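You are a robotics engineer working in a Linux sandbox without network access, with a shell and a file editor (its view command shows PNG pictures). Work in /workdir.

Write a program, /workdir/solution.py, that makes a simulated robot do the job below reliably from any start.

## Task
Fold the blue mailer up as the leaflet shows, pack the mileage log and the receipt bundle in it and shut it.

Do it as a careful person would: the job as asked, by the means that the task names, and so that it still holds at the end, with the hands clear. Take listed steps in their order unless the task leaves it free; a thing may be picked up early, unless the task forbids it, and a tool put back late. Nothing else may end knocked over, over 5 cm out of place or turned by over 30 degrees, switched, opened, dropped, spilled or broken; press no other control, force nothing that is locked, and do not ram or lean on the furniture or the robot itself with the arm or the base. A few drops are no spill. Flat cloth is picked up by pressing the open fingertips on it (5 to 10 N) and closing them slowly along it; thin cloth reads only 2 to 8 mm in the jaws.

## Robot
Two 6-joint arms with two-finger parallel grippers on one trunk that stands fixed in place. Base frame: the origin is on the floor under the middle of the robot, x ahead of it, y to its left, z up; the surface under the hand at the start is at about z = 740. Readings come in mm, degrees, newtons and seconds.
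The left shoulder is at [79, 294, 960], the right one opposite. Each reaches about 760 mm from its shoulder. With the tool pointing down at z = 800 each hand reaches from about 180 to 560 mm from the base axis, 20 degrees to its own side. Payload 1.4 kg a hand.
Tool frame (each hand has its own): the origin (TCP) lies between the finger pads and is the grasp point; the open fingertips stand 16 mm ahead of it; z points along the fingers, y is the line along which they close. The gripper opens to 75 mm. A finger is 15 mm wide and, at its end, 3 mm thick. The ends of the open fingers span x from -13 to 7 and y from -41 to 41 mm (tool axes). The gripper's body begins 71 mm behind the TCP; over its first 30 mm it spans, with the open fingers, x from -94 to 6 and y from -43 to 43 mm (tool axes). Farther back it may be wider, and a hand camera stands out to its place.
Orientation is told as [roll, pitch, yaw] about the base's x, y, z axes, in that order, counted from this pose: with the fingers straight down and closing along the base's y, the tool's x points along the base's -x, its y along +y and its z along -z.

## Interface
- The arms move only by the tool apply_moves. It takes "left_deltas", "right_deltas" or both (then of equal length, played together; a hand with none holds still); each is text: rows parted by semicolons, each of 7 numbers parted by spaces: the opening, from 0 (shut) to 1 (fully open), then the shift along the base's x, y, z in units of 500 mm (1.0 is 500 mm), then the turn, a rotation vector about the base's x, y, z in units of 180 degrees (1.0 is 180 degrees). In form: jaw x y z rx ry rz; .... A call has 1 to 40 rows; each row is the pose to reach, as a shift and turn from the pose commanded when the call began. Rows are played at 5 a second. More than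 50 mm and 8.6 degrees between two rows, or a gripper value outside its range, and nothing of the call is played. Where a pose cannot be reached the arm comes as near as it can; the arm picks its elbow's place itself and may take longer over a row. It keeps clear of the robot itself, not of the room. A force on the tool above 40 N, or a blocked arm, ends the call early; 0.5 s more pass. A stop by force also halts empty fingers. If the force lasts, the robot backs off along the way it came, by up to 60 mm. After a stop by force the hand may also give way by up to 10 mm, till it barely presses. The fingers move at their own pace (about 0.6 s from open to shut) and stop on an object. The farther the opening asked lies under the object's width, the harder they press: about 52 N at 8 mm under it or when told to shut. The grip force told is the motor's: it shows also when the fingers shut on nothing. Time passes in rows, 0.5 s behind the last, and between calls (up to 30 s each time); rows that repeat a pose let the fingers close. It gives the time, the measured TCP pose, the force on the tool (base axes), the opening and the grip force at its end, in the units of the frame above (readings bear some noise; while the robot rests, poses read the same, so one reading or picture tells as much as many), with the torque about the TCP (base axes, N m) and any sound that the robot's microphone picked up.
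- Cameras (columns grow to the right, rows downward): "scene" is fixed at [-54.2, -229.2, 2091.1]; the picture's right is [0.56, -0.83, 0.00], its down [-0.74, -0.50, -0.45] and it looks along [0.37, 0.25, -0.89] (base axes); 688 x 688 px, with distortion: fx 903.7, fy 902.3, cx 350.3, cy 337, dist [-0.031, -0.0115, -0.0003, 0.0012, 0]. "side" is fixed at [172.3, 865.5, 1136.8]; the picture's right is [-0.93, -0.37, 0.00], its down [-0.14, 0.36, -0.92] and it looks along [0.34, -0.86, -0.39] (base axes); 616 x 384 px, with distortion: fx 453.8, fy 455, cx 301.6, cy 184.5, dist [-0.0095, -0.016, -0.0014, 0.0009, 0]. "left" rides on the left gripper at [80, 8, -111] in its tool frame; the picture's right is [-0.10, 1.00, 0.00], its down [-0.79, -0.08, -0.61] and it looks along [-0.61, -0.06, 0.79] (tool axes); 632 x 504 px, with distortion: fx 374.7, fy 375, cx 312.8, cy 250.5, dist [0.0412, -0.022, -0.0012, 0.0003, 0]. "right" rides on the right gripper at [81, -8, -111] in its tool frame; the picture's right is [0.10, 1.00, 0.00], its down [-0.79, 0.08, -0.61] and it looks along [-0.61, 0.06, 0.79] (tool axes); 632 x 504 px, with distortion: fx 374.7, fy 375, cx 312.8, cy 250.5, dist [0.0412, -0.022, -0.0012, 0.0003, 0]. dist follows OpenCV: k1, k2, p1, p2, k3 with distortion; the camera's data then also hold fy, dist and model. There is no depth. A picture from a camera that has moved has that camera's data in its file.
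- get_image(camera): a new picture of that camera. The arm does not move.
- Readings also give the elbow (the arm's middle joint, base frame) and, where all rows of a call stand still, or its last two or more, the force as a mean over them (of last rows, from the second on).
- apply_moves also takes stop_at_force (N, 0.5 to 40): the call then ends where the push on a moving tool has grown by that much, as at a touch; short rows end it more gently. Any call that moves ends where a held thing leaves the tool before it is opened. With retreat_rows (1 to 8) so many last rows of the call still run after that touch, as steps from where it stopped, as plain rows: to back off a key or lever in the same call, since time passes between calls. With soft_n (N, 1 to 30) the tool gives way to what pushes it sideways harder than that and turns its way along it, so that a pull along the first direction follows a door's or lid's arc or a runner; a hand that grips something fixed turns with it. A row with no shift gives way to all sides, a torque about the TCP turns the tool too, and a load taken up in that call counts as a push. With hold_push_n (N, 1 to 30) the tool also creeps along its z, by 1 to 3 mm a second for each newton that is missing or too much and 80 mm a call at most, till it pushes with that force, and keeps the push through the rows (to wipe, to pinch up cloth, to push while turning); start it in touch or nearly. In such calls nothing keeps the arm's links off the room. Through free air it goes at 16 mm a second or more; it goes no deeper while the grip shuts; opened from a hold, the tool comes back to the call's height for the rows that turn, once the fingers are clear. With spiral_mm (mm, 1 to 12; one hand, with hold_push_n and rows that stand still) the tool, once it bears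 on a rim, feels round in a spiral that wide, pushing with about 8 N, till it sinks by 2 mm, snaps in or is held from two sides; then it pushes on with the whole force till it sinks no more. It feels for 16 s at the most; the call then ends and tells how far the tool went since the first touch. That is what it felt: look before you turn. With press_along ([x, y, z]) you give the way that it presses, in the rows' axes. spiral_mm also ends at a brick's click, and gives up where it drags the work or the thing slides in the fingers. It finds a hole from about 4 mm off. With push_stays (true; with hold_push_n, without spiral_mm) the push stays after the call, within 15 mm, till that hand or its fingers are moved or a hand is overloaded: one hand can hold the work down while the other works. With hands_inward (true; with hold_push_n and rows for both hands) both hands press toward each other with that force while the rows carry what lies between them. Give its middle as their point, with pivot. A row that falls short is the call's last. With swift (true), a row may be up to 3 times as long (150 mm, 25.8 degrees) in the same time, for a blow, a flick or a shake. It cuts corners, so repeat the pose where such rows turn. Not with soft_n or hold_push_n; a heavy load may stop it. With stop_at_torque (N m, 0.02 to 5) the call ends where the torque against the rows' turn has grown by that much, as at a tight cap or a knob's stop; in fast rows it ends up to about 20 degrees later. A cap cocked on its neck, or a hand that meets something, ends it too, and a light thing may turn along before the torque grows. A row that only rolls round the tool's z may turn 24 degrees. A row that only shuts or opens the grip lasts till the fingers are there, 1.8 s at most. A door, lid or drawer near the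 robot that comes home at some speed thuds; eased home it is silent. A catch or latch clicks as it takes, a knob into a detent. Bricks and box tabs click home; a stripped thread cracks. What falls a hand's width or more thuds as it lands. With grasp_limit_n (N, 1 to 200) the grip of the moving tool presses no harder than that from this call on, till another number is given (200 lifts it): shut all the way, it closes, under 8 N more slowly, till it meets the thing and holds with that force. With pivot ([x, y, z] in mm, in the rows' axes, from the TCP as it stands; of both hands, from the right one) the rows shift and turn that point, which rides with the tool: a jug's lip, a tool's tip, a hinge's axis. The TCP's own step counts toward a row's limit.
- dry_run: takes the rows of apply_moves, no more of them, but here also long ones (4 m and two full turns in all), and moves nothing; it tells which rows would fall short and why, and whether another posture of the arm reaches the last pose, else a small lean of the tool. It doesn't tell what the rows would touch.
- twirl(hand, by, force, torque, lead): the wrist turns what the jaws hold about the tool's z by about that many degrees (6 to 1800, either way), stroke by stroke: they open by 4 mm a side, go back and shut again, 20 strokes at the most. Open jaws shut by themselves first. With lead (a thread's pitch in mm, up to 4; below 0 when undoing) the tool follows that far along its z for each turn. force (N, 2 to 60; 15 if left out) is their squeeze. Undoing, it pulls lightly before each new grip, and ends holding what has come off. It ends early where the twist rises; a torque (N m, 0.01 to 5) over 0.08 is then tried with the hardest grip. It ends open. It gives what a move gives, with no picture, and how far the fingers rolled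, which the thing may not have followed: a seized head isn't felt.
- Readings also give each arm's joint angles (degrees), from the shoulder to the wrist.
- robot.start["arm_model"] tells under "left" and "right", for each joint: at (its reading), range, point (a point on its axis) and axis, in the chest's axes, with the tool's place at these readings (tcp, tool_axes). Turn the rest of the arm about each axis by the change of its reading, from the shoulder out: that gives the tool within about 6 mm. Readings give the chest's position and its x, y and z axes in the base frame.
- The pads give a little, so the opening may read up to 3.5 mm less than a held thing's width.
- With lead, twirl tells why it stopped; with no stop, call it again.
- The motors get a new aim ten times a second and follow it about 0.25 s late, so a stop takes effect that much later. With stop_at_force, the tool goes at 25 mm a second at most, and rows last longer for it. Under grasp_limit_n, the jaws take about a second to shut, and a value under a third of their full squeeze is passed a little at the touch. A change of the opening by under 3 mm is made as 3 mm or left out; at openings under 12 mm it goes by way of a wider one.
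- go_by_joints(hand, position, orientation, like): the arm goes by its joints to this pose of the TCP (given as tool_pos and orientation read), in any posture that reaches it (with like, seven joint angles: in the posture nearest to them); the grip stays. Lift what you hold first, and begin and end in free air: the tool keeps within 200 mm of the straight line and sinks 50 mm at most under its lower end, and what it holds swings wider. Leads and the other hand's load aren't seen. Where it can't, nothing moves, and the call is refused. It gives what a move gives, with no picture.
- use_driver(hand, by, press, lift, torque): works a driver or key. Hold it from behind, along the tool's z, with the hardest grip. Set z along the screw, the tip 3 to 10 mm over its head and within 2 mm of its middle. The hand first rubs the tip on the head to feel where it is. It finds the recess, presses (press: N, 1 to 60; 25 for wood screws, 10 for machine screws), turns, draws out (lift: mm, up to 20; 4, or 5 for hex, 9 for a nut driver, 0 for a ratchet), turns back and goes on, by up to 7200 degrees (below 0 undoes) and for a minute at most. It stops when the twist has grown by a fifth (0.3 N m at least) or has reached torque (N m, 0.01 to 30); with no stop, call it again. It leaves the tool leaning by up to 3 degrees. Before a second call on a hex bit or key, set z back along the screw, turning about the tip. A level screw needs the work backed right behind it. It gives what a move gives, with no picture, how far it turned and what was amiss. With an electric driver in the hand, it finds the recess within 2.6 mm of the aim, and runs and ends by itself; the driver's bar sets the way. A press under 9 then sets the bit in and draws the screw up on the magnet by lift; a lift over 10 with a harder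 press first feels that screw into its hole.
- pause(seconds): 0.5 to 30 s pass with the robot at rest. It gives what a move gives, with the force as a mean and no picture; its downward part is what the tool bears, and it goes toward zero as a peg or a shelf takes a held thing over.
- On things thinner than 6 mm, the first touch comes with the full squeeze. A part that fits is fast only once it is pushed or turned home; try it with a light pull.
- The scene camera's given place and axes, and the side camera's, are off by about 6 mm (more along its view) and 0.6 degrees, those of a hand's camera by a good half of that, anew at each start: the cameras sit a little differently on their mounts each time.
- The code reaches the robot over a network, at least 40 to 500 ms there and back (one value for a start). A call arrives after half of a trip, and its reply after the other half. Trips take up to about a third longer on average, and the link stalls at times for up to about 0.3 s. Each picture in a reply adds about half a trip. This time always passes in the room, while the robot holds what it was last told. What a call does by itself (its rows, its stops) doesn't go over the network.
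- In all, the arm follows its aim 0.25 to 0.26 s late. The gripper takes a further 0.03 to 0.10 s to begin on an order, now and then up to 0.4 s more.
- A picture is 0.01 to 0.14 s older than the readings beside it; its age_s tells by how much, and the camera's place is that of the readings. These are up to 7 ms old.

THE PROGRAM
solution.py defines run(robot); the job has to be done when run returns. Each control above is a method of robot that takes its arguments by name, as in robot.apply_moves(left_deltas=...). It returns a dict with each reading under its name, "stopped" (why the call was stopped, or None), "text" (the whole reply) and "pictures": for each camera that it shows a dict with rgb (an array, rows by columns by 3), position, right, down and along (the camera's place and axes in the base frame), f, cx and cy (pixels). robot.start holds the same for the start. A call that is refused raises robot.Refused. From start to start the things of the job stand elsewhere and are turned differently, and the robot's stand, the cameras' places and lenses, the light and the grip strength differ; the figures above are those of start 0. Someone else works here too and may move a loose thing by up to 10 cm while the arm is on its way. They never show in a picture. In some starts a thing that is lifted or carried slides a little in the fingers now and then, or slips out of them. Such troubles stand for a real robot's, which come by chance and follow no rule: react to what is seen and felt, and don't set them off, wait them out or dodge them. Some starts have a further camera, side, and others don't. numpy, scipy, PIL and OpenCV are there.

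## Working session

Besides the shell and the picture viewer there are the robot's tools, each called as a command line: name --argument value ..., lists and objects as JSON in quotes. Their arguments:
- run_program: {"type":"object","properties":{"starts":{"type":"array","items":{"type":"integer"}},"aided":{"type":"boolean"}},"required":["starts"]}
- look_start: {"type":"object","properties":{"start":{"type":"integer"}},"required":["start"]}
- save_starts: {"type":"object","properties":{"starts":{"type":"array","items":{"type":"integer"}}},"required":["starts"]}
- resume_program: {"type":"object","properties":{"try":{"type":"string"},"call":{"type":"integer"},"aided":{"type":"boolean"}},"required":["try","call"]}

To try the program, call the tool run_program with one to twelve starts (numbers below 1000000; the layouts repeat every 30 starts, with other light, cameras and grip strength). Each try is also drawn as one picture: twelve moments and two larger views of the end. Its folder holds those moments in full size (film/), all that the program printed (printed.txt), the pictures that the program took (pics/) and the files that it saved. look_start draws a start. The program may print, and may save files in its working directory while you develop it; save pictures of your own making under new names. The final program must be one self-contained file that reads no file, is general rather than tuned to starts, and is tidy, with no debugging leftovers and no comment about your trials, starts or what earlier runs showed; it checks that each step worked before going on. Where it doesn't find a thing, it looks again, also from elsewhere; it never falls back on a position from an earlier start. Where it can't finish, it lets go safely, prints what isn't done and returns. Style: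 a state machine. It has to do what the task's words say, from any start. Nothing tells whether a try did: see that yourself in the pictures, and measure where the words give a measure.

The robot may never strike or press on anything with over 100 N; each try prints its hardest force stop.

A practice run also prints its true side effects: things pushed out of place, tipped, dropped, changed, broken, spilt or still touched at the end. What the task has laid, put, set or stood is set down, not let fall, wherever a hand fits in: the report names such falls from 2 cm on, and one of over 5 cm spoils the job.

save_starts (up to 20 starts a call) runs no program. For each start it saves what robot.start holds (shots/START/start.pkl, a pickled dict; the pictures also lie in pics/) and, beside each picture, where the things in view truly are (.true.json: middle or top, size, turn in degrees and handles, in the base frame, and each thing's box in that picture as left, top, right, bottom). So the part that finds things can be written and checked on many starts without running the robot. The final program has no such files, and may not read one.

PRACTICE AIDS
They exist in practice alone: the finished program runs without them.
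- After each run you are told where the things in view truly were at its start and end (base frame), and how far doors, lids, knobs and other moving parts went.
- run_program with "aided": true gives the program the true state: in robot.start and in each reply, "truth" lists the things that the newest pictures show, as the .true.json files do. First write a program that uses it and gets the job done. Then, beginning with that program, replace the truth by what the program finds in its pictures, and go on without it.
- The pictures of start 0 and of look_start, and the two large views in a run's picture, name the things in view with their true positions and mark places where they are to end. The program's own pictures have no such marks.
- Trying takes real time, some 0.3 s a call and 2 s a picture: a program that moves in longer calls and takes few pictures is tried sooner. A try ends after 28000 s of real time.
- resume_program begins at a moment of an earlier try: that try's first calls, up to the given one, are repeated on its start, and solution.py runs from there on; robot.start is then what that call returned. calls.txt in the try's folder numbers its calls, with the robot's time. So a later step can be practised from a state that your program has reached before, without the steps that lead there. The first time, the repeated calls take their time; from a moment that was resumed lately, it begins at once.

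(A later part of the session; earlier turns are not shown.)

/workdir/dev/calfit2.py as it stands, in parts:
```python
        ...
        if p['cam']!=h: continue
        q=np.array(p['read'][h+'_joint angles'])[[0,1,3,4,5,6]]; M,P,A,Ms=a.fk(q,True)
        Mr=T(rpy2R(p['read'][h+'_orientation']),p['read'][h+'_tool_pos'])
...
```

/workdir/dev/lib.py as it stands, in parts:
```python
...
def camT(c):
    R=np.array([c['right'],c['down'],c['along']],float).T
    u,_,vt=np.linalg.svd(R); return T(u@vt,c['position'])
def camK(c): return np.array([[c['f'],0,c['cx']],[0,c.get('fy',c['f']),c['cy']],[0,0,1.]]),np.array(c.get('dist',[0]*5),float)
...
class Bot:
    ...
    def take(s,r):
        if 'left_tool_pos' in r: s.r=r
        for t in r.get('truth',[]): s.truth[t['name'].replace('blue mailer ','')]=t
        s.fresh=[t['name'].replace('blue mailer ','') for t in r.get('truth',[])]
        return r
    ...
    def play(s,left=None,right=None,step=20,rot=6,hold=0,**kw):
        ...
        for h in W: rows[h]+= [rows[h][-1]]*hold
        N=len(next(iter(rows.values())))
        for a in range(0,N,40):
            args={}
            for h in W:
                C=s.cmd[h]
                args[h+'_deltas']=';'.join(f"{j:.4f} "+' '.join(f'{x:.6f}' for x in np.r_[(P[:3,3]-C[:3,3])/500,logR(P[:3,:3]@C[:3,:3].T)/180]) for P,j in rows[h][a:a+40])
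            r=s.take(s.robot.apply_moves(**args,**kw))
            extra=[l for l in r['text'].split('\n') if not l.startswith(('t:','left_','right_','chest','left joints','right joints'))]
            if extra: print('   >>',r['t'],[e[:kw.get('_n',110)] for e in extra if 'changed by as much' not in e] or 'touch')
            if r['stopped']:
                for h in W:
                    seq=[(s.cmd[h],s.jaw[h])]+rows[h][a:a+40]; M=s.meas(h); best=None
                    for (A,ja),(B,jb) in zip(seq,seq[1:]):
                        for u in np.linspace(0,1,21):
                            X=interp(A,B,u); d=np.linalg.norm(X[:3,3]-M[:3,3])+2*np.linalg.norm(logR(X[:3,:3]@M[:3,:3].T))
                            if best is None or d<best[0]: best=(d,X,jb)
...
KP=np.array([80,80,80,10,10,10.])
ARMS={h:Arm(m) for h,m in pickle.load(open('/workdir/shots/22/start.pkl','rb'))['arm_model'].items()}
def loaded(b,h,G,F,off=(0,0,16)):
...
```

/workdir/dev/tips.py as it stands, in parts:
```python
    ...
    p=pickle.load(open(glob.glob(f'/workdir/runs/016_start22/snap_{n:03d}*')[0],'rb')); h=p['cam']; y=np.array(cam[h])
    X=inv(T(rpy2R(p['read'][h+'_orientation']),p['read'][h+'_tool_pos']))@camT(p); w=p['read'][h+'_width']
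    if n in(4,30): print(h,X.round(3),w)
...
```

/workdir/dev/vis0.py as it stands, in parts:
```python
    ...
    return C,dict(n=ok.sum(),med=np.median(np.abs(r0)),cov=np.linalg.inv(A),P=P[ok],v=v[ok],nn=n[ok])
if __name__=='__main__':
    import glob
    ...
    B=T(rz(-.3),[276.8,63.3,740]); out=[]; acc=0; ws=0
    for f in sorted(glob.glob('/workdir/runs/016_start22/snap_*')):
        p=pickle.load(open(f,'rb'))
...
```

View /workdir/pics/v.png

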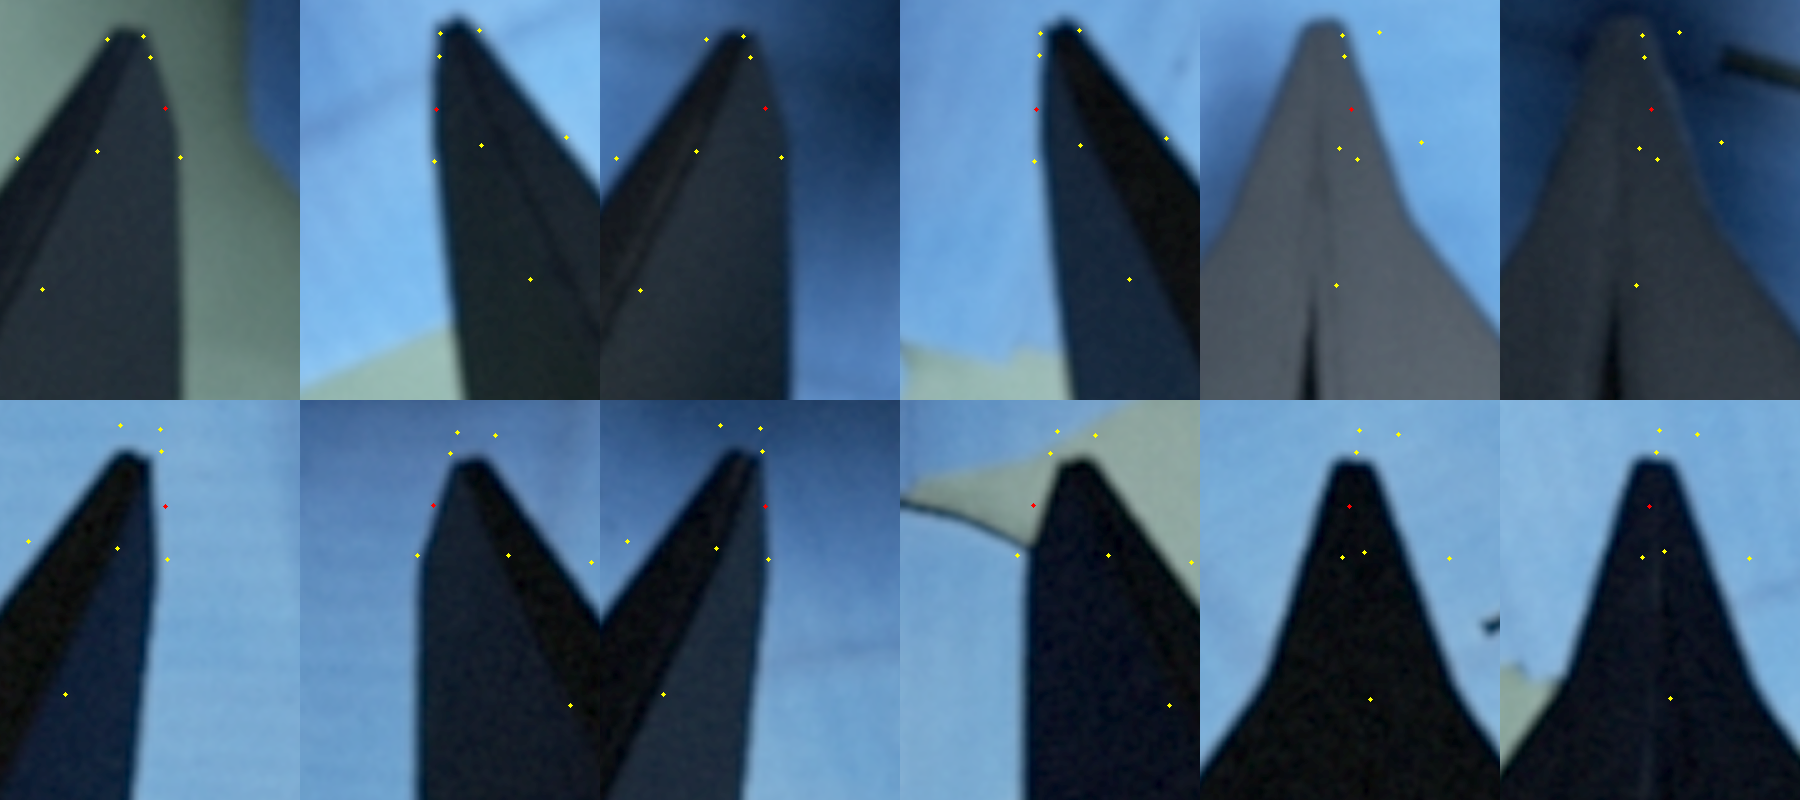

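```bash
mkdir -p /workdir/src; cd /workdir/src; cat > a_geom.py <<'E'
import math
from collections import namedtuple

import cv2
import numpy as np
from numpy.linalg import inv, norm

TABLE = 740.0
HANDS = ('left', 'right')
OTHER = {'left': 'right', 'right': 'left'}
SIDE = {'left': 1, 'right': -1}
EX, EY, EZ = np.eye(3)


class Trouble(Exception):
    """A step did not work out."""


# ---------------------------------------------------------------- geometry (mm, degrees)

def sin(a):
    return math.sin(math.radians(a))


def cos(a):
    return math.cos(math.radians(a))


def unit(v):
    v = np.asarray(v, float)
    return v / norm(v, axis=-1, keepdims=True)


def rot(vector):
    return cv2.Rodrigues(np.radians(np.asarray(vector, float)))[0]


def rotvec(R):
    return np.degrees(cv2.Rodrigues(np.ascontiguousarray(R[:3, :3]))[0].ravel())


def frame(R=None, p=None):
    M = np.eye(4)
    if R is not None:
        M[:3, :3] = R
    if p is not None:
        M[:3, 3] = p
    return M


def about(point, vector):
    R = rot(vector)
    return frame(R, point - R @ point)


def put(M, points):
    return np.asarray(points, float) @ M[:3, :3].T + M[:3, 3]


def between(A, B, s):
    return frame(rot(s * rotvec(B[:3, :3] @ A[:3, :3].T)) @ A[:3, :3], A[:3, 3] + s * (B[:3, 3] - A[:3, 3]))


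def apart(A, B):
    return norm(A[:3, 3] - B[:3, 3]), norm(rotvec(A[:3, :3] @ B[:3, :3].T))


def squared_up(R):
    u, _, vt = np.linalg.svd(R)
    return u @ vt


DOWN = np.diag([-1.0, 1.0, -1.0])


def from_rpy(rpy):
    return rot(EZ * rpy[2]) @ rot(EY * rpy[1]) @ rot(EX * rpy[0]) @ DOWN


# ---------------------------------------------------------------- arm

JOINTS = [0, 1, 3, 4, 5, 6]
SERVO_STIFFNESS = np.array([80, 80, 80, 10, 10, 10.0])  # N m per radian
TIP = np.array([1.0, 0.0, 16.0])


class Arm:
    """Kinematics of one arm as its motors read it."""

    def __init__(self, model, chest):
        self.at = np.array(model['at'], float)[JOINTS]
        self.limits = np.array(model['range'], float)[JOINTS]
        self.points = np.array(model['point'], float)[JOINTS] + chest
        self.axes = unit(np.array(model['axis'], float)[JOINTS])
        self.tool = frame(squared_up(np.array(model['tool_axes'], float).T), np.array(model['tcp']) + chest)

    def chain(self, q):
        """Tool pose, and a point on and the direction of each joint's axis."""
        M, points, axes = np.eye(4), [], []
        for point, axis, turn in zip(self.points, self.axes, q - self.at):
            points.append(put(M, point))
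            axes.append(M[:3, :3] @ axis)
            M = M @ about(point, axis * turn)
        return M @ self.tool, np.array(points), np.array(axes)

    def forward(self, q):
        return self.chain(q)[0]

    def solve(self, pose, q):
        """Joint angles near q for a pose, and what is left of the error."""
        for _ in range(40):
            M, points, axes = self.chain(q)
            error = np.r_[pose[:3, 3] - M[:3, 3], 200 * np.radians(rotvec(pose[:3, :3] @ M[:3, :3].T))]
            if np.abs(error).max() < 0.03:
                break
            J = np.vstack([np.cross(axes, M[:3, 3] - points).T, 200 * axes.T])
            step = np.degrees(np.linalg.solve(J.T @ J + 25 * np.eye(6), J.T @ error))
            q = np.clip(q + step * min(1, 25 / np.abs(step).max()), *self.limits.T)
        return q, norm(error)

    def give(self, q, force, at):
        """How far the soft joints give way while the tool's point `at` pushes with a force."""
        M, points, axes = self.chain(q)
        return np.degrees(np.cross(axes, put(M, at) - points) @ force / 1000 / SERVO_STIFFNESS)

E
cat > b_mailer.py <<'E'

# ---------------------------------------------------------------- mailer
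# Its frame: origin under the middle of the base, x toward the lid, y to the left, z up.

CARD = 3.0
WALL_X, WALL_H = 46.5, 55.0
EAR_Y, OUTER_Y, TOP_Y, INNER_Y, STRIP_END = 79.9, 83.3, 138.3, 145.2, 198.0
LID_X, TUCK_X, WING_Y = 101.5, 191.0, 72.0

# hinge: a point of the crease; out: the way the panel runs from it; cuts: its cut edges, counterclockwise.
Panel = namedtuple('Panel', 'parent hinge out outline cuts')


def both_sides(half):
    return [(x, -y) for x, y in half[::-1] if y] + half


def build_panels():
    panels = {}

    def add(name, parent, hinge, out, cuts, sx=1, sy=1):
        cuts = [np.array(cut, float)[::sx * sy] * [sx, sy] for cut in cuts[::sx * sy]]
        panels[name] = Panel(parent, np.array([hinge[0] * sx, hinge[1] * sy, CARD / 2]),
                             np.array([out[0] * sx, out[1] * sy, 0.0]), np.vstack(cuts), cuts)

    def corners(*points):
        return [[p] for p in points]

    add('base', None, (0, 0), (1, 0),
        corners((WALL_X, -OUTER_Y), (WALL_X, OUTER_Y), (-WALL_X, OUTER_Y), (-WALL_X, -OUTER_Y)))
    rim = both_sides([(90.7, 0), (91.5, 4.2), (93.8, 7.8), (97.3, 10.1), (101.5, 11), (101.5, EAR_Y)])
    add('front wall', 'base', (WALL_X, 0), (1, 0), [[(WALL_X, -EAR_Y)], rim, [(WALL_X, EAR_Y)]], sx=-1)
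    add('back wall', 'base', (WALL_X, 0), (1, 0),
        corners((WALL_X, -EAR_Y), (LID_X, -EAR_Y), (LID_X, EAR_Y), (WALL_X, EAR_Y)))
    add('lid', 'back wall', (LID_X, 0), (1, 0),
        corners((LID_X, -WING_Y), (TUCK_X, -WING_Y), (TUCK_X, WING_Y), (LID_X, WING_Y)))
    add('tuck flap', 'lid', (TUCK_X, 0), (1, 0),
        [both_sides([(241, 43), (238.7, 53), (233.5, 60.5), (226, 65.4), (217, 67), (TUCK_X, 67)])])
    ear = [(99.3, EAR_Y), (98.6, 97), (84, 122), (54, 122), (50, 118), (50, EAR_Y)]
    wing = [(185.3, WING_Y), (170, 117.5), (143, 117.5), (135, 112.5), (128, 107.5), (121, 101.8), (115.5, 96.3),
            (111, 90.5), (107.8, 85.5), (105.6, 79), (104.8, WING_Y)]
    for hand, s in SIDE.items():
        add(hand + ' front ear', 'front wall', (0, EAR_Y), (0, 1), [ear], sx=-1, sy=s)
        add(hand + ' back ear', 'back wall', (0, EAR_Y), (0, 1), [ear], sy=s)
        add(hand + ' lid wing', 'lid', (0, WING_Y), (0, 1), [wing], sy=s)
        add(hand + ' outer wall', 'base', (0, OUTER_Y), (0, 1),
            [[(48, OUTER_Y), (48, TOP_Y)], [(-48, TOP_Y), (-48, OUTER_Y)]], sy=s)
        add(hand + ' wall top', hand + ' outer wall', (0, TOP_Y), (0, 1),
            [[(44, TOP_Y), (44, INNER_Y)], [(-44, INNER_Y), (-44, TOP_Y)]], sy=s)
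        add(hand + ' inner wall', hand + ' wall top', (0, INNER_Y), (0, 1),
            [[(44, INNER_Y), (41, STRIP_END), (11, STRIP_END)], [(-11, STRIP_END), (-41, STRIP_END), (-44, INNER_Y)]],
            sy=s)
    return panels


PANELS = build_panels()
NAMES = list(PANELS)
CREASES = NAMES[1:]


def lineage(name):
    return [] if name == 'base' else lineage(PANELS[name].parent) + [name]


def unfolded(angles):
    """Each panel's pose in the mailer's frame, given the fold angles by name."""
    poses = {'base': np.eye(4)}
    for name in CREASES:
        panel = PANELS[name]
        poses[name] = poses[panel.parent] @ about(panel.hinge, np.cross(panel.out, EZ) * angles.get(name, 0))
    return poses


def edge_samples(spacing=4.0):
    """Points along all cut edges of the flat blank: panel number, place, outward direction."""
    which, places, outward = [], [], []
    slots = [np.array([(-11, s * 76.3 - 2.5), (-11, s * 76.3 + 2.5), (11, s * 76.3 + 2.5), (11, s * 76.3 - 2.5),
                       (-11, s * 76.3 - 2.5)]) for s in (1, -1)]
    for k, name in enumerate(NAMES):
        for cut in slots if name == 'base' else PANELS[name].cuts:
            for a, b in zip(cut, cut[1:]):
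                n = max(1, int(norm(b - a) / spacing))
                for i in range(n):
                    which.append(k)
                    places.append([*(a + (b - a) * (i + 0.5) / n), CARD / 2])
                    outward.append(np.cross([*unit(b - a), 0], EZ))
    return np.array(which), np.array(places), np.array(outward)


def panel_map():
    """The flat blank at two pixels a millimetre, each pixel holding its panel's number (255 outside)."""
    image = np.full((1000, 1000), 255, np.uint8)
    for k, name in enumerate(NAMES):
        cv2.fillPoly(image, [np.round((PANELS[name].outline + 250) * 2).astype(np.int32)], k)
    return image


EDGE_PANEL, EDGE_PLACE, EDGE_OUT = edge_samples()
PANEL_MAP = panel_map()
CARRIED = np.array([[crease in lineage(name) for crease in CREASES] for name in NAMES])


def panel_at(points):
    index = np.clip(np.round((points[..., :2] + 250) * 2), 0, 999).astype(int)
    return PANEL_MAP[index[..., 1], index[..., 0]]


def first_hit(poses, eye, targets):
    """For rays from the eye: the share of the way to each target at which they meet a panel, and which."""
    share, which = np.full(len(targets), np.inf), np.full(len(targets), -1)
    for k, name in enumerate(NAMES):
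        back = inv(poses[name])
        start, way = put(back, eye), (targets - eye) @ back[:3, :3].T
        s = (CARD / 2 - start[2]) / np.where(np.abs(way[:, 2]) < 1e-6, 1e-6, way[:, 2])
        hit = (s > 0) & (s < share) & (panel_at(start + way * s[:, None]) == k)
        share[hit], which[hit] = s[hit], k
    return share, which

E
cat > c_vision.py <<'E'

# ---------------------------------------------------------------- pictures

class Picture:
    def __init__(self, name, data):
        self.name, self.rgb = name, np.asarray(data['rgb'])
        self.pose = frame(squared_up(np.array([data['right'], data['down'], data['along']], float).T), data['position'])
        self.focal = np.array([data['f'], data.get('fy', data['f'])], float)
        self.centre = np.array([data['cx'], data['cy']], float)
        self.dist = np.array(data.get('dist', [0] * 5), float)
        r, g, b = np.moveaxis(self.rgb.astype(np.float32), 2, 0)
        light = 2 * b + g + r
        self.blue = cv2.GaussianBlur((2 * b - g - r - 0.04 * light) / (cv2.GaussianBlur(light, (0, 0), 3) + 40),
                                     (0, 0), 0.7)
        self.hidden = np.zeros(self.blue.shape, np.uint8)
        self.joints = self.mount = self.width = None

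    def project(self, points):
        """Pixels of points given in the camera's own axes."""
        z = np.maximum(points[..., 2], 1e-3)
        x, y = points[..., 0] / z, points[..., 1] / z
        k1, k2, p1, p2, k3 = self.dist
        r2 = np.minimum(x * x + y * y, 2.0)
        g = 1 + r2 * (k1 + r2 * (k2 + r2 * k3))
        return self.centre + self.focal * np.stack([x * g + 2 * p1 * x * y + p2 * (r2 + 2 * x * x),
                                                    y * g + 2 * p2 * x * y + p1 * (r2 + 2 * y * y)], -1)

    def shows(self, pixels, margin=4):
        h, w = self.blue.shape
        inside = np.all((pixels > margin) & (pixels < [w - 1 - margin, h - 1 - margin]), -1)
        index = np.clip(pixels, 0, [w - 1, h - 1]).astype(int)
        return inside & (self.hidden[index[..., 1], index[..., 0]] == 0)

    def hide(self, hulls, grow=15):
        """Marks what lies behind convex bodies, given in the camera's axes."""
        mask = np.zeros_like(self.hidden)
        for hull in hulls:
            if hull[:, 2].min() > 5:
                cv2.fillConvexPoly(mask, cv2.convexHull(np.clip(self.project(hull), -3e3, 3e3).astype(np.int32)), 1)
        self.hidden |= cv2.dilate(mask, np.ones((grow, grow), np.uint8))


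def sample(image, pixels):
    pixels = pixels.astype(np.float32)
    return cv2.remap(image, pixels[..., 0], pixels[..., 1], cv2.INTER_LINEAR, borderMode=cv2.BORDER_REPLICATE)


def edge_response(image, pixels, normals, radius):
    """How much the image falls off across each edge at offsets from -radius to radius, and its value beyond."""
    offsets = np.arange(-radius - 2, radius + 3.0)
    line = pixels[:, None] + normals[:, None] * offsets[:, None]
    along = (normals[:, ::-1] * [-2, 2])[:, None]
    profile = (sample(image, line - along) + sample(image, line) + sample(image, line + along)) / 3
    beyond = (profile[:, 3:-1] + profile[:, 4:]) / 2
    return (profile[:, :-4] + profile[:, 1:-3]) / 2 - beyond, np.minimum(profile[:, 3:-1], profile[:, 4:])


def find_edges(image, pixels, normals, radii):
    """Offset of the best step from blue to not blue along each normal, and whether there is one."""
    radius = int(radii.max()) + 1
    step, beyond = edge_response(image, pixels, normals, radius)
    far = np.arange(-radius, radius + 1) / radii[:, None]
    score = np.where((np.abs(far) <= 1) & (beyond < 0.16), np.minimum(step, 0.3) * (1 - 0.5 * far ** 2), 0)
    score[:, 1:-1] *= (step[:, 1:-1] >= step[:, :-2]) & (step[:, 1:-1] >= step[:, 2:])
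    best, rows = score[:, 1:-1].argmax(1) + 1, np.arange(len(pixels))
    a, b, c = step[rows, best - 1], step[rows, best], step[rows, best + 1]
    return best - radius + np.clip(0.5 * (a - c) / np.minimum(a - 2 * b + c, -1e-6), -1, 1), score[rows, best] > 0.05


def hand_hulls(width):
    """The fingers, their carriage, the motor and the camera as convex bodies in the tool's frame."""
    finger = [(6, 0, 16), (6, 2, 16), (-5, 0, 16), (-5, 2, 16), (6, 0, -58), (6, 24, -58), (-70, 0, -45), (-70, 18, -45),
              (-94, 0, -60), (-94, 24, -60)]

    def block(xs, ys, zs):
        return np.array([(x, y, z) for x in xs for y in ys for z in zs], float)

    half = max(43, width / 2 + 24)
    return [(np.array(finger, float) + [0, width / 2, 0]) * [1, s, 1] for s in (1, -1)] + [
        block((6, -94), (-half, half), (-58, -82)), block((-12, -76), (-32, 32), (-82, -200)),
        block((-12, 96), (-18, 18), (-98, -130))]


def find_fingertips(picture, camera):
    """Pairs of a fingertip (tool's frame) and its pixel, found by the finger's outline."""
    light = cv2.GaussianBlur(np.log(picture.rgb[..., 1:].astype(np.float32).sum(2) + 40), (0, 0), 0.8)
    found, back = [], inv(camera)
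    shifts = np.stack(np.meshgrid(np.arange(-18, 18.1, 0.5), np.arange(-18, 18.1, 0.5)), -1).reshape(-1, 2)
    for s in (1, -1):
        corners = np.array([(5.5, 6.8, -7), (5.5, 1.7, 16), (5.5, 0, 16), (-4.5, 0, 16), (-19, 0, 1)])
        corners = (corners + [0, picture.width / 2, 0]) * [1, s, 1]
        outline = picture.project(put(back, corners))
        score = 0
        for a, b, n in zip(outline, outline[1:], (8, 3, 4, 4)):
            normal = unit((b - a)[::-1] * [-s, s])
            at = shifts[:, None] + a + (b - a) * ((np.arange(n) + 0.5) / n)[:, None]
            score = score + np.clip(sample(light, at + 1.2 * normal) - sample(light, at - 1.2 * normal), -0.1, 0.6).sum(1)
        if score.max() > 3.5:
            found.append((corners[2], outline[2] + shifts[score.argmax()]))
    return found


def find_blank(picture, camera, xs, ys, yaws):
    """Best place (x, y, yaw) of the flat blank's outline on the blue in a picture, and how well it fits."""
    step, pad = 4.0, 64
    grid = np.stack(np.meshgrid(np.arange(xs[0] - pad * step, xs[1] + pad * step + 1, step),
                                np.arange(ys[0] - pad * step, ys[1] + pad * step + 1, step), indexing='ij'), -1)
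    seen = put(inv(camera), np.dstack([grid, np.full(grid.shape[:2], TABLE + CARD)]))
    pixels = picture.project(seen)
    r, g, b = np.moveaxis(sample(cv2.GaussianBlur(picture.rgb, (0, 0), 1), pixels).astype(np.float32), 2, 0)
    known = picture.shows(pixels) & (seen[..., 2] > 20)
    blue = known & (sample(picture.blue, pixels) > 0.14) & (b > 50)
    green = known & ~blue & (g > r + 0.08 * g) & (g > 0.93 * b) & (g > 30)
    local = np.stack(np.meshgrid(*[np.arange(-pad, pad + 1) * step] * 2, indexing='ij'), -1)
    best = (-np.inf, None)
    for yaw in yaws:
        inside = (panel_at(local @ rot(EZ * yaw)[:2, :2]) != 255).astype(np.uint8)
        rim = cv2.dilate(inside, np.ones((9, 9), np.uint8)) - inside
        score = cv2.matchTemplate(blue.astype(np.float32) - green, inside.astype(np.float32) - rim, cv2.TM_CCORR)
        i, j = np.unravel_index(score.argmax(), score.shape)
        if score[i, j] / inside.sum() > best[0]:
            best = (score[i, j] / inside.sum(), np.array([xs[0] + i * step, ys[0] + j * step, yaw]))
    return best[1], best[0]


# ---------------------------------------------------------------- what the robot believes

Edges = namedtuple('Edges', 'panel world pixels normals gradient')


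class Belief:
    """A Kalman filter over the arms' and cameras' errors, the mailer's place and its fold angles."""

    OFFSETS = {'left': slice(0, 6), 'right': slice(15, 21)}
    FOOT = {'left': slice(6, 9), 'right': slice(21, 24)}
    MOUNT = {'left': slice(9, 15), 'right': slice(24, 30), 'scene': slice(30, 36)}
    PLACE, FOLDS = slice(36, 39), slice(39, 39 + len(CREASES))

    def __init__(self, arms):
        self.arms = arms
        per_arm = [2.2] * 6 + [3] * 3 + [2.5] * 3 + [0.3] * 3
        spread = np.array(per_arm * 2 + [5, 5, 10, 0.5, 0.5, 0.5] + [300, 300, 40] + [0.1] * len(CREASES))
        self.x, self.cov = np.zeros(len(spread)), np.diag(spread ** 2.0)
        self.last_joints = {}

    def mailer(self):
        x, y, yaw = self.x[self.PLACE]
        return frame(rot(EZ * yaw), [x, y, TABLE])

    def angles(self):
        return dict(zip(CREASES, self.x[self.FOLDS]))

    def angle(self, name):
        return self.x[self.FOLDS][CREASES.index(name)]

    def spread(self, name):
        return math.sqrt(np.diag(self.cov)[self.FOLDS][CREASES.index(name)])

    def expect(self, name, angle, spread):
        i = self.FOLDS.start + CREASES.index(name)
        self.x[i], self.cov[i], self.cov[:, i] = angle, 0, 0
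        self.cov[i, i] = spread ** 2

    def loosen(self, part, spread):
        self.cov[part, part] += np.diag(np.square(spread))

    def tool(self, hand, joints):
        return frame(p=self.x[self.FOOT[hand]]) @ self.arms[hand].forward(joints + self.x[self.OFFSETS[hand]])

    def joints_for(self, hand, pose, near):
        offsets = self.x[self.OFFSETS[hand]]
        q, error = self.arms[hand].solve(frame(p=-self.x[self.FOOT[hand]]) @ pose, near + offsets)
        return q - offsets, error

    def mount_error(self, name):
        error = self.x[self.MOUNT[name]]
        return frame(rot(error[3:]), error[:3])

    def camera(self, picture):
        if picture.name in HANDS:
            return self.tool(picture.name, picture.joints) @ picture.mount @ self.mount_error(picture.name)
        return picture.pose @ self.mount_error(picture.name)

    def update(self, J, residual, noise):
        gain = self.cov @ J.T @ inv(J @ self.cov @ J.T + np.eye(len(J)) * noise ** 2)
        self.x = self.x + gain @ residual
        self.cov = self.cov - gain @ J @ self.cov

    def see_fingertips(self, picture):
        part = self.MOUNT[picture.name]
        for tip, pixel in find_fingertips(picture, picture.mount @ self.mount_error(picture.name)):
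            def shown(error):
                return picture.project(put(inv(picture.mount @ frame(rot(error[3:]), error[:3])), tip))
            J, error = np.zeros((2, len(self.x))), self.x[part]
            J[:, part] = np.array([(shown(error + 0.01 * e) - shown(error)) / 0.01 for e in np.eye(6)]).T
            miss = pixel - shown(error)
            if miss @ inv(J @ self.cov @ J.T + np.eye(2)) @ miss < 16:
                self.update(J, miss, 1.0)

    def edges(self, picture, camera, mailer, angles):
        """The cut edges that should show as the end of a blue face."""
        poses = {name: mailer @ pose for name, pose in unfolded(angles).items()}
        stack, eye = np.array([poses[name] for name in NAMES])[EDGE_PANEL], camera[:3, 3]
        middle = np.einsum('nij,nj->ni', stack[:, :3, :3], EDGE_PLACE) + stack[:, :3, 3]
        out = np.einsum('nij,nj->ni', stack[:, :3, :3], EDGE_OUT)
        sight = unit(eye - middle)
        facing = np.sum(stack[:, :3, 2] * sight, 1)
        face = stack[:, :3, 2] * np.sign(facing)[:, None]
        world, back = middle + face * CARD / 2, inv(camera)
        local = put(back, world)
        pixels = picture.project(local)
        motion = np.stack([picture.project(local + 0.1 * back[:3, k]) - pixels for k in range(3)], -1) / 0.1
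        along = np.einsum('nij,nj->ni', motion, np.cross(face, out))
        normals = unit(along[:, ::-1] * [-1, 1] + 1e-9)
        gradient = np.einsum('ni,nij->nj', normals, motion)
        sign = np.sign(np.sum(gradient * out, 1))[:, None]
        normals, gradient = normals * sign, gradient * sign
        cut_shows = -CARD * np.sum(gradient * face, 1) > 2
        clear = first_hit(poses, eye, middle - 1.5 * out)[1] == EDGE_PANEL
        share, _ = first_hit(poses, eye, world + 4 * unit(gradient))
        ok = clear & (np.isinf(share) | cut_shows & (share > 1.02)) & (np.abs(facing) > 0.15)
        ok &= (local[:, 2] > 30) & picture.shows(pixels)
        return Edges(EDGE_PANEL[ok], world[ok], pixels[ok], normals[ok], gradient[ok]), poses

    def edge_jacobian(self, picture, camera, edges, poses):
        """How far each edge moves along its normal, in pixels, with each part of the state."""
        J = np.zeros((len(edges.panel), len(self.x)))

        def turning(points, axes):
            return np.radians(np.einsum('nk,njk->nj', edges.gradient, np.cross(axes, edges.world[:, None] - points)))

        J[:, self.MOUNT[picture.name]] = -np.c_[edges.gradient @ camera[:3, :3], turning(camera[:3, 3], camera[:3, :3].T)]
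        if picture.name in HANDS:
            _, points, axes = self.arms[picture.name].chain(picture.joints + self.x[self.OFFSETS[picture.name]])
            J[:, self.OFFSETS[picture.name]] = -turning(points, axes)
            J[:, self.FOOT[picture.name]] = -edges.gradient
        J[:, self.PLACE] = np.c_[edges.gradient[:, :2], turning(poses['base'][:3, 3], EZ[None])]
        hinges = np.array([put(poses[name], PANELS[name].hinge) for name in CREASES])
        axes = np.array([poses[name][:3, :3] @ np.cross(PANELS[name].out, EZ) for name in CREASES])
        J[:, self.FOLDS] = turning(hinges, axes) * CARRIED[edges.panel]
        return J

    def see_mailer(self, picture, reach=30):
        """Fits the mailer's edges to a picture. Returns per panel how many edge points were due and were met."""
        if picture.name in HANDS:
            moved = np.abs(picture.joints - self.last_joints.get(picture.name, picture.joints))
            self.loosen(self.OFFSETS[picture.name], 0.04 + 0.15 * np.tanh(moved / 15))
            self.last_joints[picture.name] = picture.joints
        prior, weight, cov = self.x_prior, inv(self.cov), self.cov
        for limit in reach * np.array([1, 0.8, 0.6, 0.45, 0.3, 0.2, 0.15, 0.1, 0.1]):
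            camera = self.camera(picture)
            edges, poses = self.edges(picture, camera, self.mailer(), self.angles())
            if len(edges.panel) < 10:
                self.x = prior
                return np.zeros(len(NAMES)), np.zeros(len(NAMES))
            J = self.edge_jacobian(picture, camera, edges, poses)
            radii = np.clip(2.5 * np.sqrt(np.sum(J @ self.cov * J, 1)), 4, max(limit, 4))
            offsets, found = find_edges(picture.blue, edges.pixels, edges.normals, radii)
            found &= picture.shows(edges.pixels + offsets[:, None] * edges.normals)
            step, scale = np.zeros(len(prior)), np.maximum(1, radii / 5)
            for _ in range(4):
                w = found / (1 + ((offsets - J @ step) / scale) ** 2) / (1.5 * scale) ** 2
                cov = inv(weight + J.T @ (J * w[:, None]))
                step = cov @ (J.T @ (w * offsets) + weight @ (prior - self.x))
            self.x = self.x + step
        self.cov = (cov + cov.T) / 2
        met = found & (np.abs(offsets - J @ step) < 2)
        return np.bincount(edges.panel, minlength=len(NAMES)), np.bincount(edges.panel[met], minlength=len(NAMES))

E
sed -i 's/prior, weight, cov = self.x_prior, inv(self.cov), self.cov/prior, weight, cov = (self.x if prior is None else prior), inv(self.cov), self.cov/; s/def see_mailer(self, picture, reach=30):/def see_mailer(self, picture, reach=30, prior=None):/' c_vision.py
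cat > /workdir/dev/mk.py <<'E'
import glob
src=''.join(open(f).read() for f in sorted(glob.glob('/workdir/src/[a-z]_*.py')))
open('/workdir/dev/core.py','w').write(src)
E
cd ../dev; python3 mk.py; cat > t1.py <<'E'
from core import *
import pickle,glob,time
np.set_printoptions(precision=2,suppress=True,linewidth=200)
st=pickle.load(open('/workdir/shots/22/start.pkl','rb'))
arms={h:Arm(st['arm_model'][h],np.array([0,0,960.])) for h in HANDS}
def load(f,arms):
    p=pickle.load(open(f,'rb')); h=p['cam']; pic=Picture(h,p)
    if h in HANDS:
        M=frame(from_rpy(p['read'][h+'_orientation']),p['read'][h+'_tool_pos']); pic.mount=inv(M)@pic.pose; pic.width=p['read'][h+'_width']
        pic.joints=arms[h].solve(M,np.array(p['read'][h+'_joint angles'])[JOINTS])[0]; pic.hide([put(inv(pic.mount),x) for x in hand_hulls(pic.width)[:3]])
    return pic,p
if __name__=='__main__':
  b=Belief(arms); fs=sorted(glob.glob('/workdir/runs/016_start22/snap_*'))
  pic,_=load(fs[1],arms); t=time.time(); pl,sc=find_blank(pic,pic.pose,(100,600),(-300,500),np.arange(-60,61,3)); print(pl,sc,time.time()-t)
  b.x[b.PLACE]=pl; d,m=b.see_mailer(pic,8); print(d.sum(),m.sum(),b.x[b.PLACE],b.x[b.MOUNT['scene']])
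  for f in fs[2:9]+fs[28:35]+fs[15:20]:
    pic,_=load(f,arms); h=pic.name; t=time.time()
    if pic.width>70: b.see_fingertips(pic)
    t0=put(inv(b.mailer())@b.tool(h,pic.joints),TIP)
    d,m=b.see_mailer(pic,45); t1=put(inv(b.mailer())@b.tool(h,pic.joints),TIP)
    print(f[-13:-4],d.sum(),m.sum(),'tip jump',t1-t0,b.x[b.PLACE],b.x[b.OFFSETS[h]],b.x[b.MOUNT[h]][:3],round(time.time()-t,2))
E
python3 t1.py
```

```text
[272.  72.   0.] 1.2331546123603931 0.0560150146484375
323 323 [278.62  61.88  -0.6 ] [ 0.02 -0.7  -9.08 -0.28  0.52 -0.16]
_003_left 160 160 tip jump [4.46 9.   0.5 ] [273.01  65.82  -0.5 ] [-0.96  0.45 -0.15  2.39  0.87  0.57] [ 2.67  0.64 -1.48] 0.05
_004_left 163 163 tip jump [ 0.11 -0.85  0.09] [271.67  66.07  -0.46] [-0.84  0.15  0.39  2.    0.82  0.67] [ 2.56  0.65 -2.  ] 0.05
_005_left 129 129 tip jump [-0.27  0.56  0.48] [272.71  64.46  -0.48] [-0.81  0.24  0.11  1.98  0.84  0.91] [ 2.62  0.72 -1.51] 0.05
_006_left 115 115 tip jump [-0.54 -1.81 -0.42] [275.64  68.09  -0.65] [-1.3   0.26 -0.01  1.89  0.76  0.1 ] [ 2.3   0.75 -1.9 ] 0.05
_007_left 161 161 tip jump [ 0.29 -0.46 -0.08] [276.34  68.25  -0.68] [-1.47  0.67 -0.43  2.03  0.6   0.09] [ 1.79  0.28 -2.25] 0.05
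_008_left 126 126 tip jump [ 2.46 -0.   -0.1 ] [272.3   65.27  -0.44] [-0.89  0.19 -0.36  2.26  0.64  1.24] [ 1.85  0.16 -2.38] 0.05
_009_left 147 146 tip jump [ 2.03  1.73 -0.72] [269.51  64.55  -0.36] [-0.71 -0.17  0.31  1.88  0.93  1.68] [ 1.8  -0.   -2.59] 0.05
029_right 200 200 tip jump [-10.08   9.7    0.79] [270.89  64.72  -0.26] [ 2.16 -0.12 -0.02 -0.77  1.32  1.69] [-3.07 -4.79  2.1 ] 0.05
030_right 196 196 tip jump [ 0.38 -0.65  0.53] [272.66  65.35  -0.04] [ 1.71 -0.28 -0.04 -0.99  1.33  1.  ] [-2.71 -4.19  3.08] 0.05
031_right 138 138 tip jump [-0.41 -0.42  0.4 ] [273.12  64.94   0.02] [ 1.64 -0.49  0.7  -1.75  1.45  0.73] [-2.79 -4.18  3.16] 0.05
032_right 132 132 tip jump [ 0.34 -0.63  0.02] [273.01  64.7    0.02] [ 1.57 -0.55  0.78 -1.72  1.6   0.99] [-3.01 -4.28  3.1 ] 0.05
033_right 98 98 tip jump [ 1.41 -2.2  -1.75] [276.08  65.78   0.34] [ 0.91  0.25 -0.1  -1.57  1.56  0.  ] [-2.78 -4.43  3.1 ] 0.04
034_right 91 91 tip jump [ 0.87 -1.08 -0.93] [276.33  66.12   0.36] [ 0.7   0.52 -0.31 -1.49  1.4  -0.19] [-2.38 -4.56  3.06] 0.04
035_right 142 140 tip jump [-0.71  1.92  0.18] [276.81  65.86   0.44] [ 0.66  0.47 -0.35 -1.66  1.11 -0.56] [-2.07 -4.63  2.92] 0.05
_016_left 219 218 tip jump [-0.8  -1.17  1.33] [277.05  65.5    0.41] [-1.1   0.44 -0.34  2.2   1.13  1.68] [ 2.34  0.47 -2.37] 0.03
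_017_left 158 158 tip jump [-0.01  2.53 -0.65] [276.74  65.81   0.43] [-1.44  0.36 -0.17  2.46  1.21  1.6 ] [ 2.52  0.43 -2.43] 0.03
_018_left 209 209 tip jump [ 0.52 -3.19  0.88] [277.38  66.09   0.36] [-1.27  0.52 -0.61  2.51  0.97  1.37] [ 2.69  0.49 -2.49] 0.03
_019_left 166 165 tip jump [ 0.38  1.58 -0.11] [277.35  66.36   0.36] [-1.52  0.5  -0.49  2.54  1.1   1.27] [ 2.71  0.5  -2.47] 0.03
_020_left 189 189 tip jump [ 1.36  0.84 -0.06] [276.75  66.52   0.4 ] [-1.64  0.34 -0.44  2.6   1.33  1.37] [ 2.76  0.56 -2.47] 0.03
```

```bash
cd /workdir/src; cat > d_rig.py <<'E'

# ---------------------------------------------------------------- the robot

FULL_WIDTH = 75.0
# pose: where the tool truly is to be; width: the opening in mm; loads: pairs of a force that it exerts and where.
Way = namedtuple('Way', 'pose width loads', defaults=(None, ()))


def aim(place, z, x=None, y=None, at=TIP):
    """Tool pose with its point `at` on a place, pointing along z, its x or y as near as can be to the one given."""
    z = unit(z)
    y = unit(np.cross(z, x if y is None else np.cross(y, z)))
    R = np.array([np.cross(y, z), y, z]).T
    return frame(R, np.asarray(place, float) - R @ at)


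def pad(finger, width):
    """The end of one finger's pad in the tool's frame."""
    return TIP + [0, finger * width / 2, 0]


class Rig:
    """Moves the hands to true poses and keeps the belief up to date."""

    def __init__(self, robot):
        self.robot, self.reading = robot, robot.start
        chest = np.array(robot.start['chest position'], float).round()
        self.arms = {hand: Arm(robot.start['arm_model'][hand], chest) for hand in HANDS}
        self.belief = Belief(self.arms)
        self.told = {hand: self.read_pose(hand) for hand in HANDS}
        self.told_joints = {hand: self.joints(hand) for hand in HANDS}
        self.told_width = {hand: min(FULL_WIDTH, self.width(hand)) for hand in HANDS}
        self.goal = {hand: Way(self.tool(hand), self.told_width[hand]) for hand in HANDS}

    def read_pose(self, hand):
        return frame(from_rpy(self.reading[hand + '_orientation']), self.reading[hand + '_tool_pos'])

    def joints(self, hand):
        return self.arms[hand].solve(self.read_pose(hand), np.array(self.reading[hand + '_joint angles'])[JOINTS])[0]

    def width(self, hand):
        return self.reading[hand + '_width']

    def tool(self, hand):
        return self.belief.tool(hand, self.joints(hand))

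    def order_for(self, hand, way, near):
        """The joint angles to command so that the soft arm comes to lie as the way asks."""
        q, error = self.belief.joints_for(hand, way.pose, near)
        if error > 2:
            raise Trouble(f'the {hand} hand cannot reach {way.pose[:3, 3].round()}')
        return q + sum(self.arms[hand].give(q, force, at) for force, at in way.loads)

    def move(self, step=12, turn=5, hold=0, grip=None, **paths):
        """Takes one hand or both through lists of ways, by at most `step` mm and `turn` degrees a row."""
        rows = {hand: [] for hand in paths}
        last = {hand: (self.told[hand], self.told_width[hand], self.told_joints[hand]) for hand in paths}
        for i in range(max(map(len, paths.values()))):
            ahead = {}
            for hand, ways in paths.items():
                way = ways[min(i, len(ways) - 1)]
                q = self.order_for(hand, way, last[hand][2])
                ahead[hand] = (self.arms[hand].forward(q), last[hand][1] if way.width is None else way.width, q)
            gaps = np.array([apart(last[hand][0], ahead[hand][0]) for hand in paths]) / [step, turn]
            count = max(1, math.ceil(gaps.max() - 1e-6))
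            for hand in paths:
                (A, a, qa), (B, b, qb) = last[hand], ahead[hand]
                rows[hand] += [(between(A, B, s), a + s * (b - a), qa + s * (qb - qa))
                               for s in np.arange(1, count + 1) / count]
            last = ahead
        for hand in paths:
            rows[hand] += rows[hand][-1:] * hold
            self.goal[hand] = paths[hand][-1]._replace(width=last[hand][1])
        for first in range(0, len(rows[hand]), 40):
            self.play({hand: rows[hand][first:first + 40] for hand in paths}, grip)

    def play(self, rows, grip):
        call = {} if grip is None else {'grasp_limit_n': grip}
        for hand, part in rows.items():
            told = self.told[hand]
            call[hand + '_deltas'] = ';'.join(
                ' '.join(f'{v:.6f}' for v in (min(1, max(0, width / FULL_WIDTH)), *(pose[:3, 3] - told[:3, 3]) / 500,
                                              *rotvec(pose[:3, :3] @ told[:3, :3].T) / 180))
                for pose, width, _ in part)
        self.reading = self.robot.apply_moves(**call)
        for hand, part in rows.items():
            self.told[hand], self.told_width[hand], self.told_joints[hand] = part[-1]
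        if self.reading['stopped'] or 'out of reach' in self.reading['text']:
            for hand in rows:
                self.told[hand], self.told_joints[hand] = self.read_pose(hand), self.joints(hand)
                self.goal[hand] = Way(self.tool(hand), self.told_width[hand])
            raise Trouble(f'a move was cut short: {self.reading["stopped"] or "out of reach"}')

    def picture(self, camera):
        picture = Picture(camera, self.robot.get_image(camera=camera)['pictures'][camera])
        if camera in HANDS:
            picture.mount = inv(self.read_pose(camera)) @ picture.pose
            picture.joints, picture.width = self.joints(camera), self.width(camera)
        back = inv(self.belief.camera(picture))
        for hand in HANDS:
            hulls = hand_hulls(self.width(hand))[:3 if hand == camera else None]
            picture.hide([put(back @ self.tool(hand), hull) for hull in hulls], 15 if camera in HANDS else 7)
        return picture

E
cd ../dev; python3 mk.py; cat > dv.py <<'E'
from core import *
import pickle,os,time
np.set_printoptions(precision=1,suppress=True,linewidth=200)
def short(n): return ''.join(w[0] for w in n.split())
class Spy:
    """logs truth and odd texts"""
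    def __init__(s,robot): s.robot=robot; s.Refused=robot.Refused; s.start=robot.start; s.truth={}; s.fresh=[]; s.take(robot.start,True)
    def take(s,r,quiet=False):
        if r.get('truth'):
            s.fresh=[t['name'].replace('blue mailer ','') for t in r['truth']]; s.truth.update(zip(s.fresh,r['truth']))
        if 'left_tool_pos' in r:
            s.r=r; extra=[l[:150] for l in r['text'].split('\n') if l and not l.startswith(('t:','left_','right_','chest','left joints','right joints'))]
            if extra and not quiet: print('   >>',r['t'],extra)
        return r
    def __getattr__(s,n):
        f=getattr(s.robot,n); return lambda **k:s.take(f(**k))
    def angles(s):
        m=s.truth['blue mailer']
        return f"box {m['centre'][:2]} {m['yaw']+90:.0f} tilt {m['tilt']} "+' '.join(f"{short(n)}={s.truth[n]['now']:.0f}" for n in CREASES if n in s.fresh and abs(s.truth[n]['now'])>.6)
def overlay(b,pic):
    im=np.ascontiguousarray(pic.rgb[...,::-1]); im=(255*(im/255.)**.8).astype(np.uint8)
    e,_=b.edges(pic,b.camera(pic),b.mailer(),b.angles())
    for u in e.pixels: cv2.circle(im,tuple(np.round(u*8).astype(int)),8,(0,255,255),-1,cv2.LINE_AA,3)
    return im
class Dev(Rig):
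    def __init__(s,robot):
        s.n=0; s.spy=Spy(robot); super().__init__(s.spy)
    def picture(s,camera,tag=''):
        import copy
        pic=super().picture(camera); s.n+=1
        rec=dict(cam=camera,tag=tag,rgb=pic.rgb,position=pic.pose[:3,3],right=pic.pose[:3,0],down=pic.pose[:3,1],along=pic.pose[:3,2],f=pic.focal[0],fy=pic.focal[1],cx=pic.centre[0],cy=pic.centre[1],dist=pic.dist,
                 read={k:v for k,v in s.reading.items() if k not in('pictures','truth','text')},truth=dict(s.spy.truth),fresh=s.spy.fresh,x=s.belief.x.copy(),cov=s.belief.cov.copy(),hidden=np.packbits(pic.hidden))
        pickle.dump(rec,open(f'snap_{s.n:03d}_{camera}.pkl','wb')); return pic
    def snap(s,tag,*cams):
        for c in cams or('side',):
            r=s.spy.get_image(camera=c); s.n+=1
            pickle.dump(dict(r['pictures'][c],cam=c,tag=tag,read={k:v for k,v in s.reading.items() if k not in('pictures','truth','text')},truth=dict(s.spy.truth),fresh=s.spy.fresh,x=s.belief.x.copy(),cov=s.belief.cov.copy()),open(f'snap_{s.n:03d}_{c}.pkl','wb'))
        print(f"[{tag}] t={s.reading['t']:.0f}",s.spy.angles())
    def say(s,tag,h=None,at=TIP):
        o=''
        if h:
            B=s.belief.mailer(); o=f"tip {put(inv(B)@s.tool(h),at)} F {B[:3,:3].T@np.array(s.reading.get(h+'_mean force',s.reading[h+'_ft_force']))} w {s.width(h)} g {s.reading[h+'_gripper_force']}"
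        print(f' {tag}',s.spy.angles(),o)
    def trust(s):
        for n in CREASES:
            if n in s.spy.truth: s.belief.expect(n,s.spy.truth[n]['now'],1)
    def save(s): pickle.dump((s.belief.x,s.belief.cov,s.told,s.told_joints,s.told_width,s.goal),open('state_%d.pkl'%round(s.reading['t']*10),'wb'))
    def travel(s,**ways):
        paths={}
        for h,w in ways.items():
            qa=s.told_joints[h]; qb=s.order_for(h,w._replace(loads=()),qa); n=max(1,int(np.abs(qb-qa).max()/6))
            paths[h]=[Way(s.belief.tool(h,qa+(qb-qa)*u),w.width) for u in np.arange(1,n+1)/n]
        s.move(step=40,turn=8,**paths)
    def park(s,h): return Way(aim([270,SIDE[h]*430,950],-EZ,x=[-cos(30),-SIDE[h]*sin(30),0]),75)
    def calibrate(s):
        b=s.belief; s.travel(left=s.park('left'),right=s.park('right')); s.move(left=[s.goal['left']],hold=2)
        pic=s.picture('scene'); b.x[b.PLACE],sc=find_blank(pic,pic.pose,(100,600),(-300,500),np.arange(-60,61,3)); b.see_mailer(pic,8)
        for h in HANDS:
            sg=SIDE[h]
            for p,z,x in(((10,sg*20,170),(0,-sg*.15,-1),(-.3,sg,0)),((30,sg*70,110),(.1,-sg*.1,-1),(-1,sg*.3,0)),((-10,sg*30,90),(0,-sg*.5,-1),(0,sg,0))):
                B=b.mailer()
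                for k in (0,.2,.4,.6):
                    w=Way(B@aim(p,np.array(z)+[.4*k,-sg*k,0],x=x),75)
                    if b.joints_for(h,w.pose,s.told_joints[h])[1]<.2: break
                s.travel(**{h:w}); s.move(**{h:[w]},hold=1); pic=s.picture(h); b.see_fingertips(pic); d,m=b.see_mailer(pic,45)
            print(h,d.sum(),m.sum(),b.x[b.PLACE],b.x[b.OFFSETS[h]],b.x[b.MOUNT[h]][:3],'lag',s.told[h][:3,3]-s.read_pose(h)[:3,3])
            s.move(**{h:[Way(frame(p=[0,0,80])@w.pose)]},step=40); s.travel(**{h:s.park(h)})
E
cat > exp.py <<'E'
from dv import *
def run(robot):
    g=Dev(robot); g.calibrate(); b=g.belief; B=b.mailer(); R=B[:3,:3]; h='left'
    g.travel(left=Way(aim([260,120,980],-EZ,x=EY),0))
    for z in(760,800,840,880,920):
        rows=';'.join(f'0 {-dx/500} 0 {(z-980)/500} 0 0 0' for dx in range(0,200,5))
        print(z,robot.dry_run(left_deltas=rows)['text'][:260].replace('\n',' '))
    y=40; xin=-34
    def lift(a,press,gap=0,width=0):
        edge=np.array([-WALL_X-(55+gap)*cos(a),y,.3+(55+gap)*sin(a)]); inner=np.array([xin,y,3]); d=unit(edge-inner); w=norm(edge-inner)
        G=B@aim(inner,np.cross(EY,d)*np.sign(-np.cross(EY,d)[2]),x=EY,at=pad(-1,w)); 
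        if (G[:3,1]@(R@d))<0: G=B@aim(inner,np.cross(EY,d)*np.sign(-np.cross(EY,d)[2]),x=EY,at=pad(1,w)); f=1
        else: f=-1
        up=np.array([sin(a),0,cos(a)])*(min(2.5,.2*a) if a>0 else -2 if press else 0)
        return Way(G,width,[(R@[0,0,-press],pad(f,w)),(R@up,pad(-f,w))]),pad(-f,w)
    w0,_=lift(0,0,7.5,75)
    g.travel(left=w0._replace(pose=frame(p=[0,0,80])@w0.pose)); g.move(left=[w0._replace(pose=frame(p=[0,0,15])@w0.pose)],hold=1)
    d,m=b.see_mailer(g.picture('left')); print(d.sum(),m.sum()); B=b.mailer(); R=B[:3,:3]
    for top in (35,):
        g.move(left=[lift(0,0,7.5,75)[0],lift(0,24,7.5,75)[0]],step=8,hold=2); g.say('pressed',h,lift(0,0,7.5)[1]); g.snap('pressed','left','side')
        g.move(left=[lift(0,24)[0]],grip=9,hold=6); g.say('squeezed',h,lift(0,0)[1])
        for a in range(5,top+1,5):
            g.move(left=[lift(a,24)[0]],hold=2,turn=3); g.say(a,h,lift(a,0)[1])
        g.snap('up','left','side')
        g.move(left=[lift(a,24)[0] for a in range(top,9,-5)],turn=3); g.move(left=[lift(10,24,7.5,75)[0]],hold=3); g.say('open',h)
        g.move(left=[lift(10,0,7.5,75)[0],w0._replace(pose=frame(p=[0,0,40])@w0.pose)],hold=2); g.snap('end','left','side')
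E
```

```text
(no output)
```

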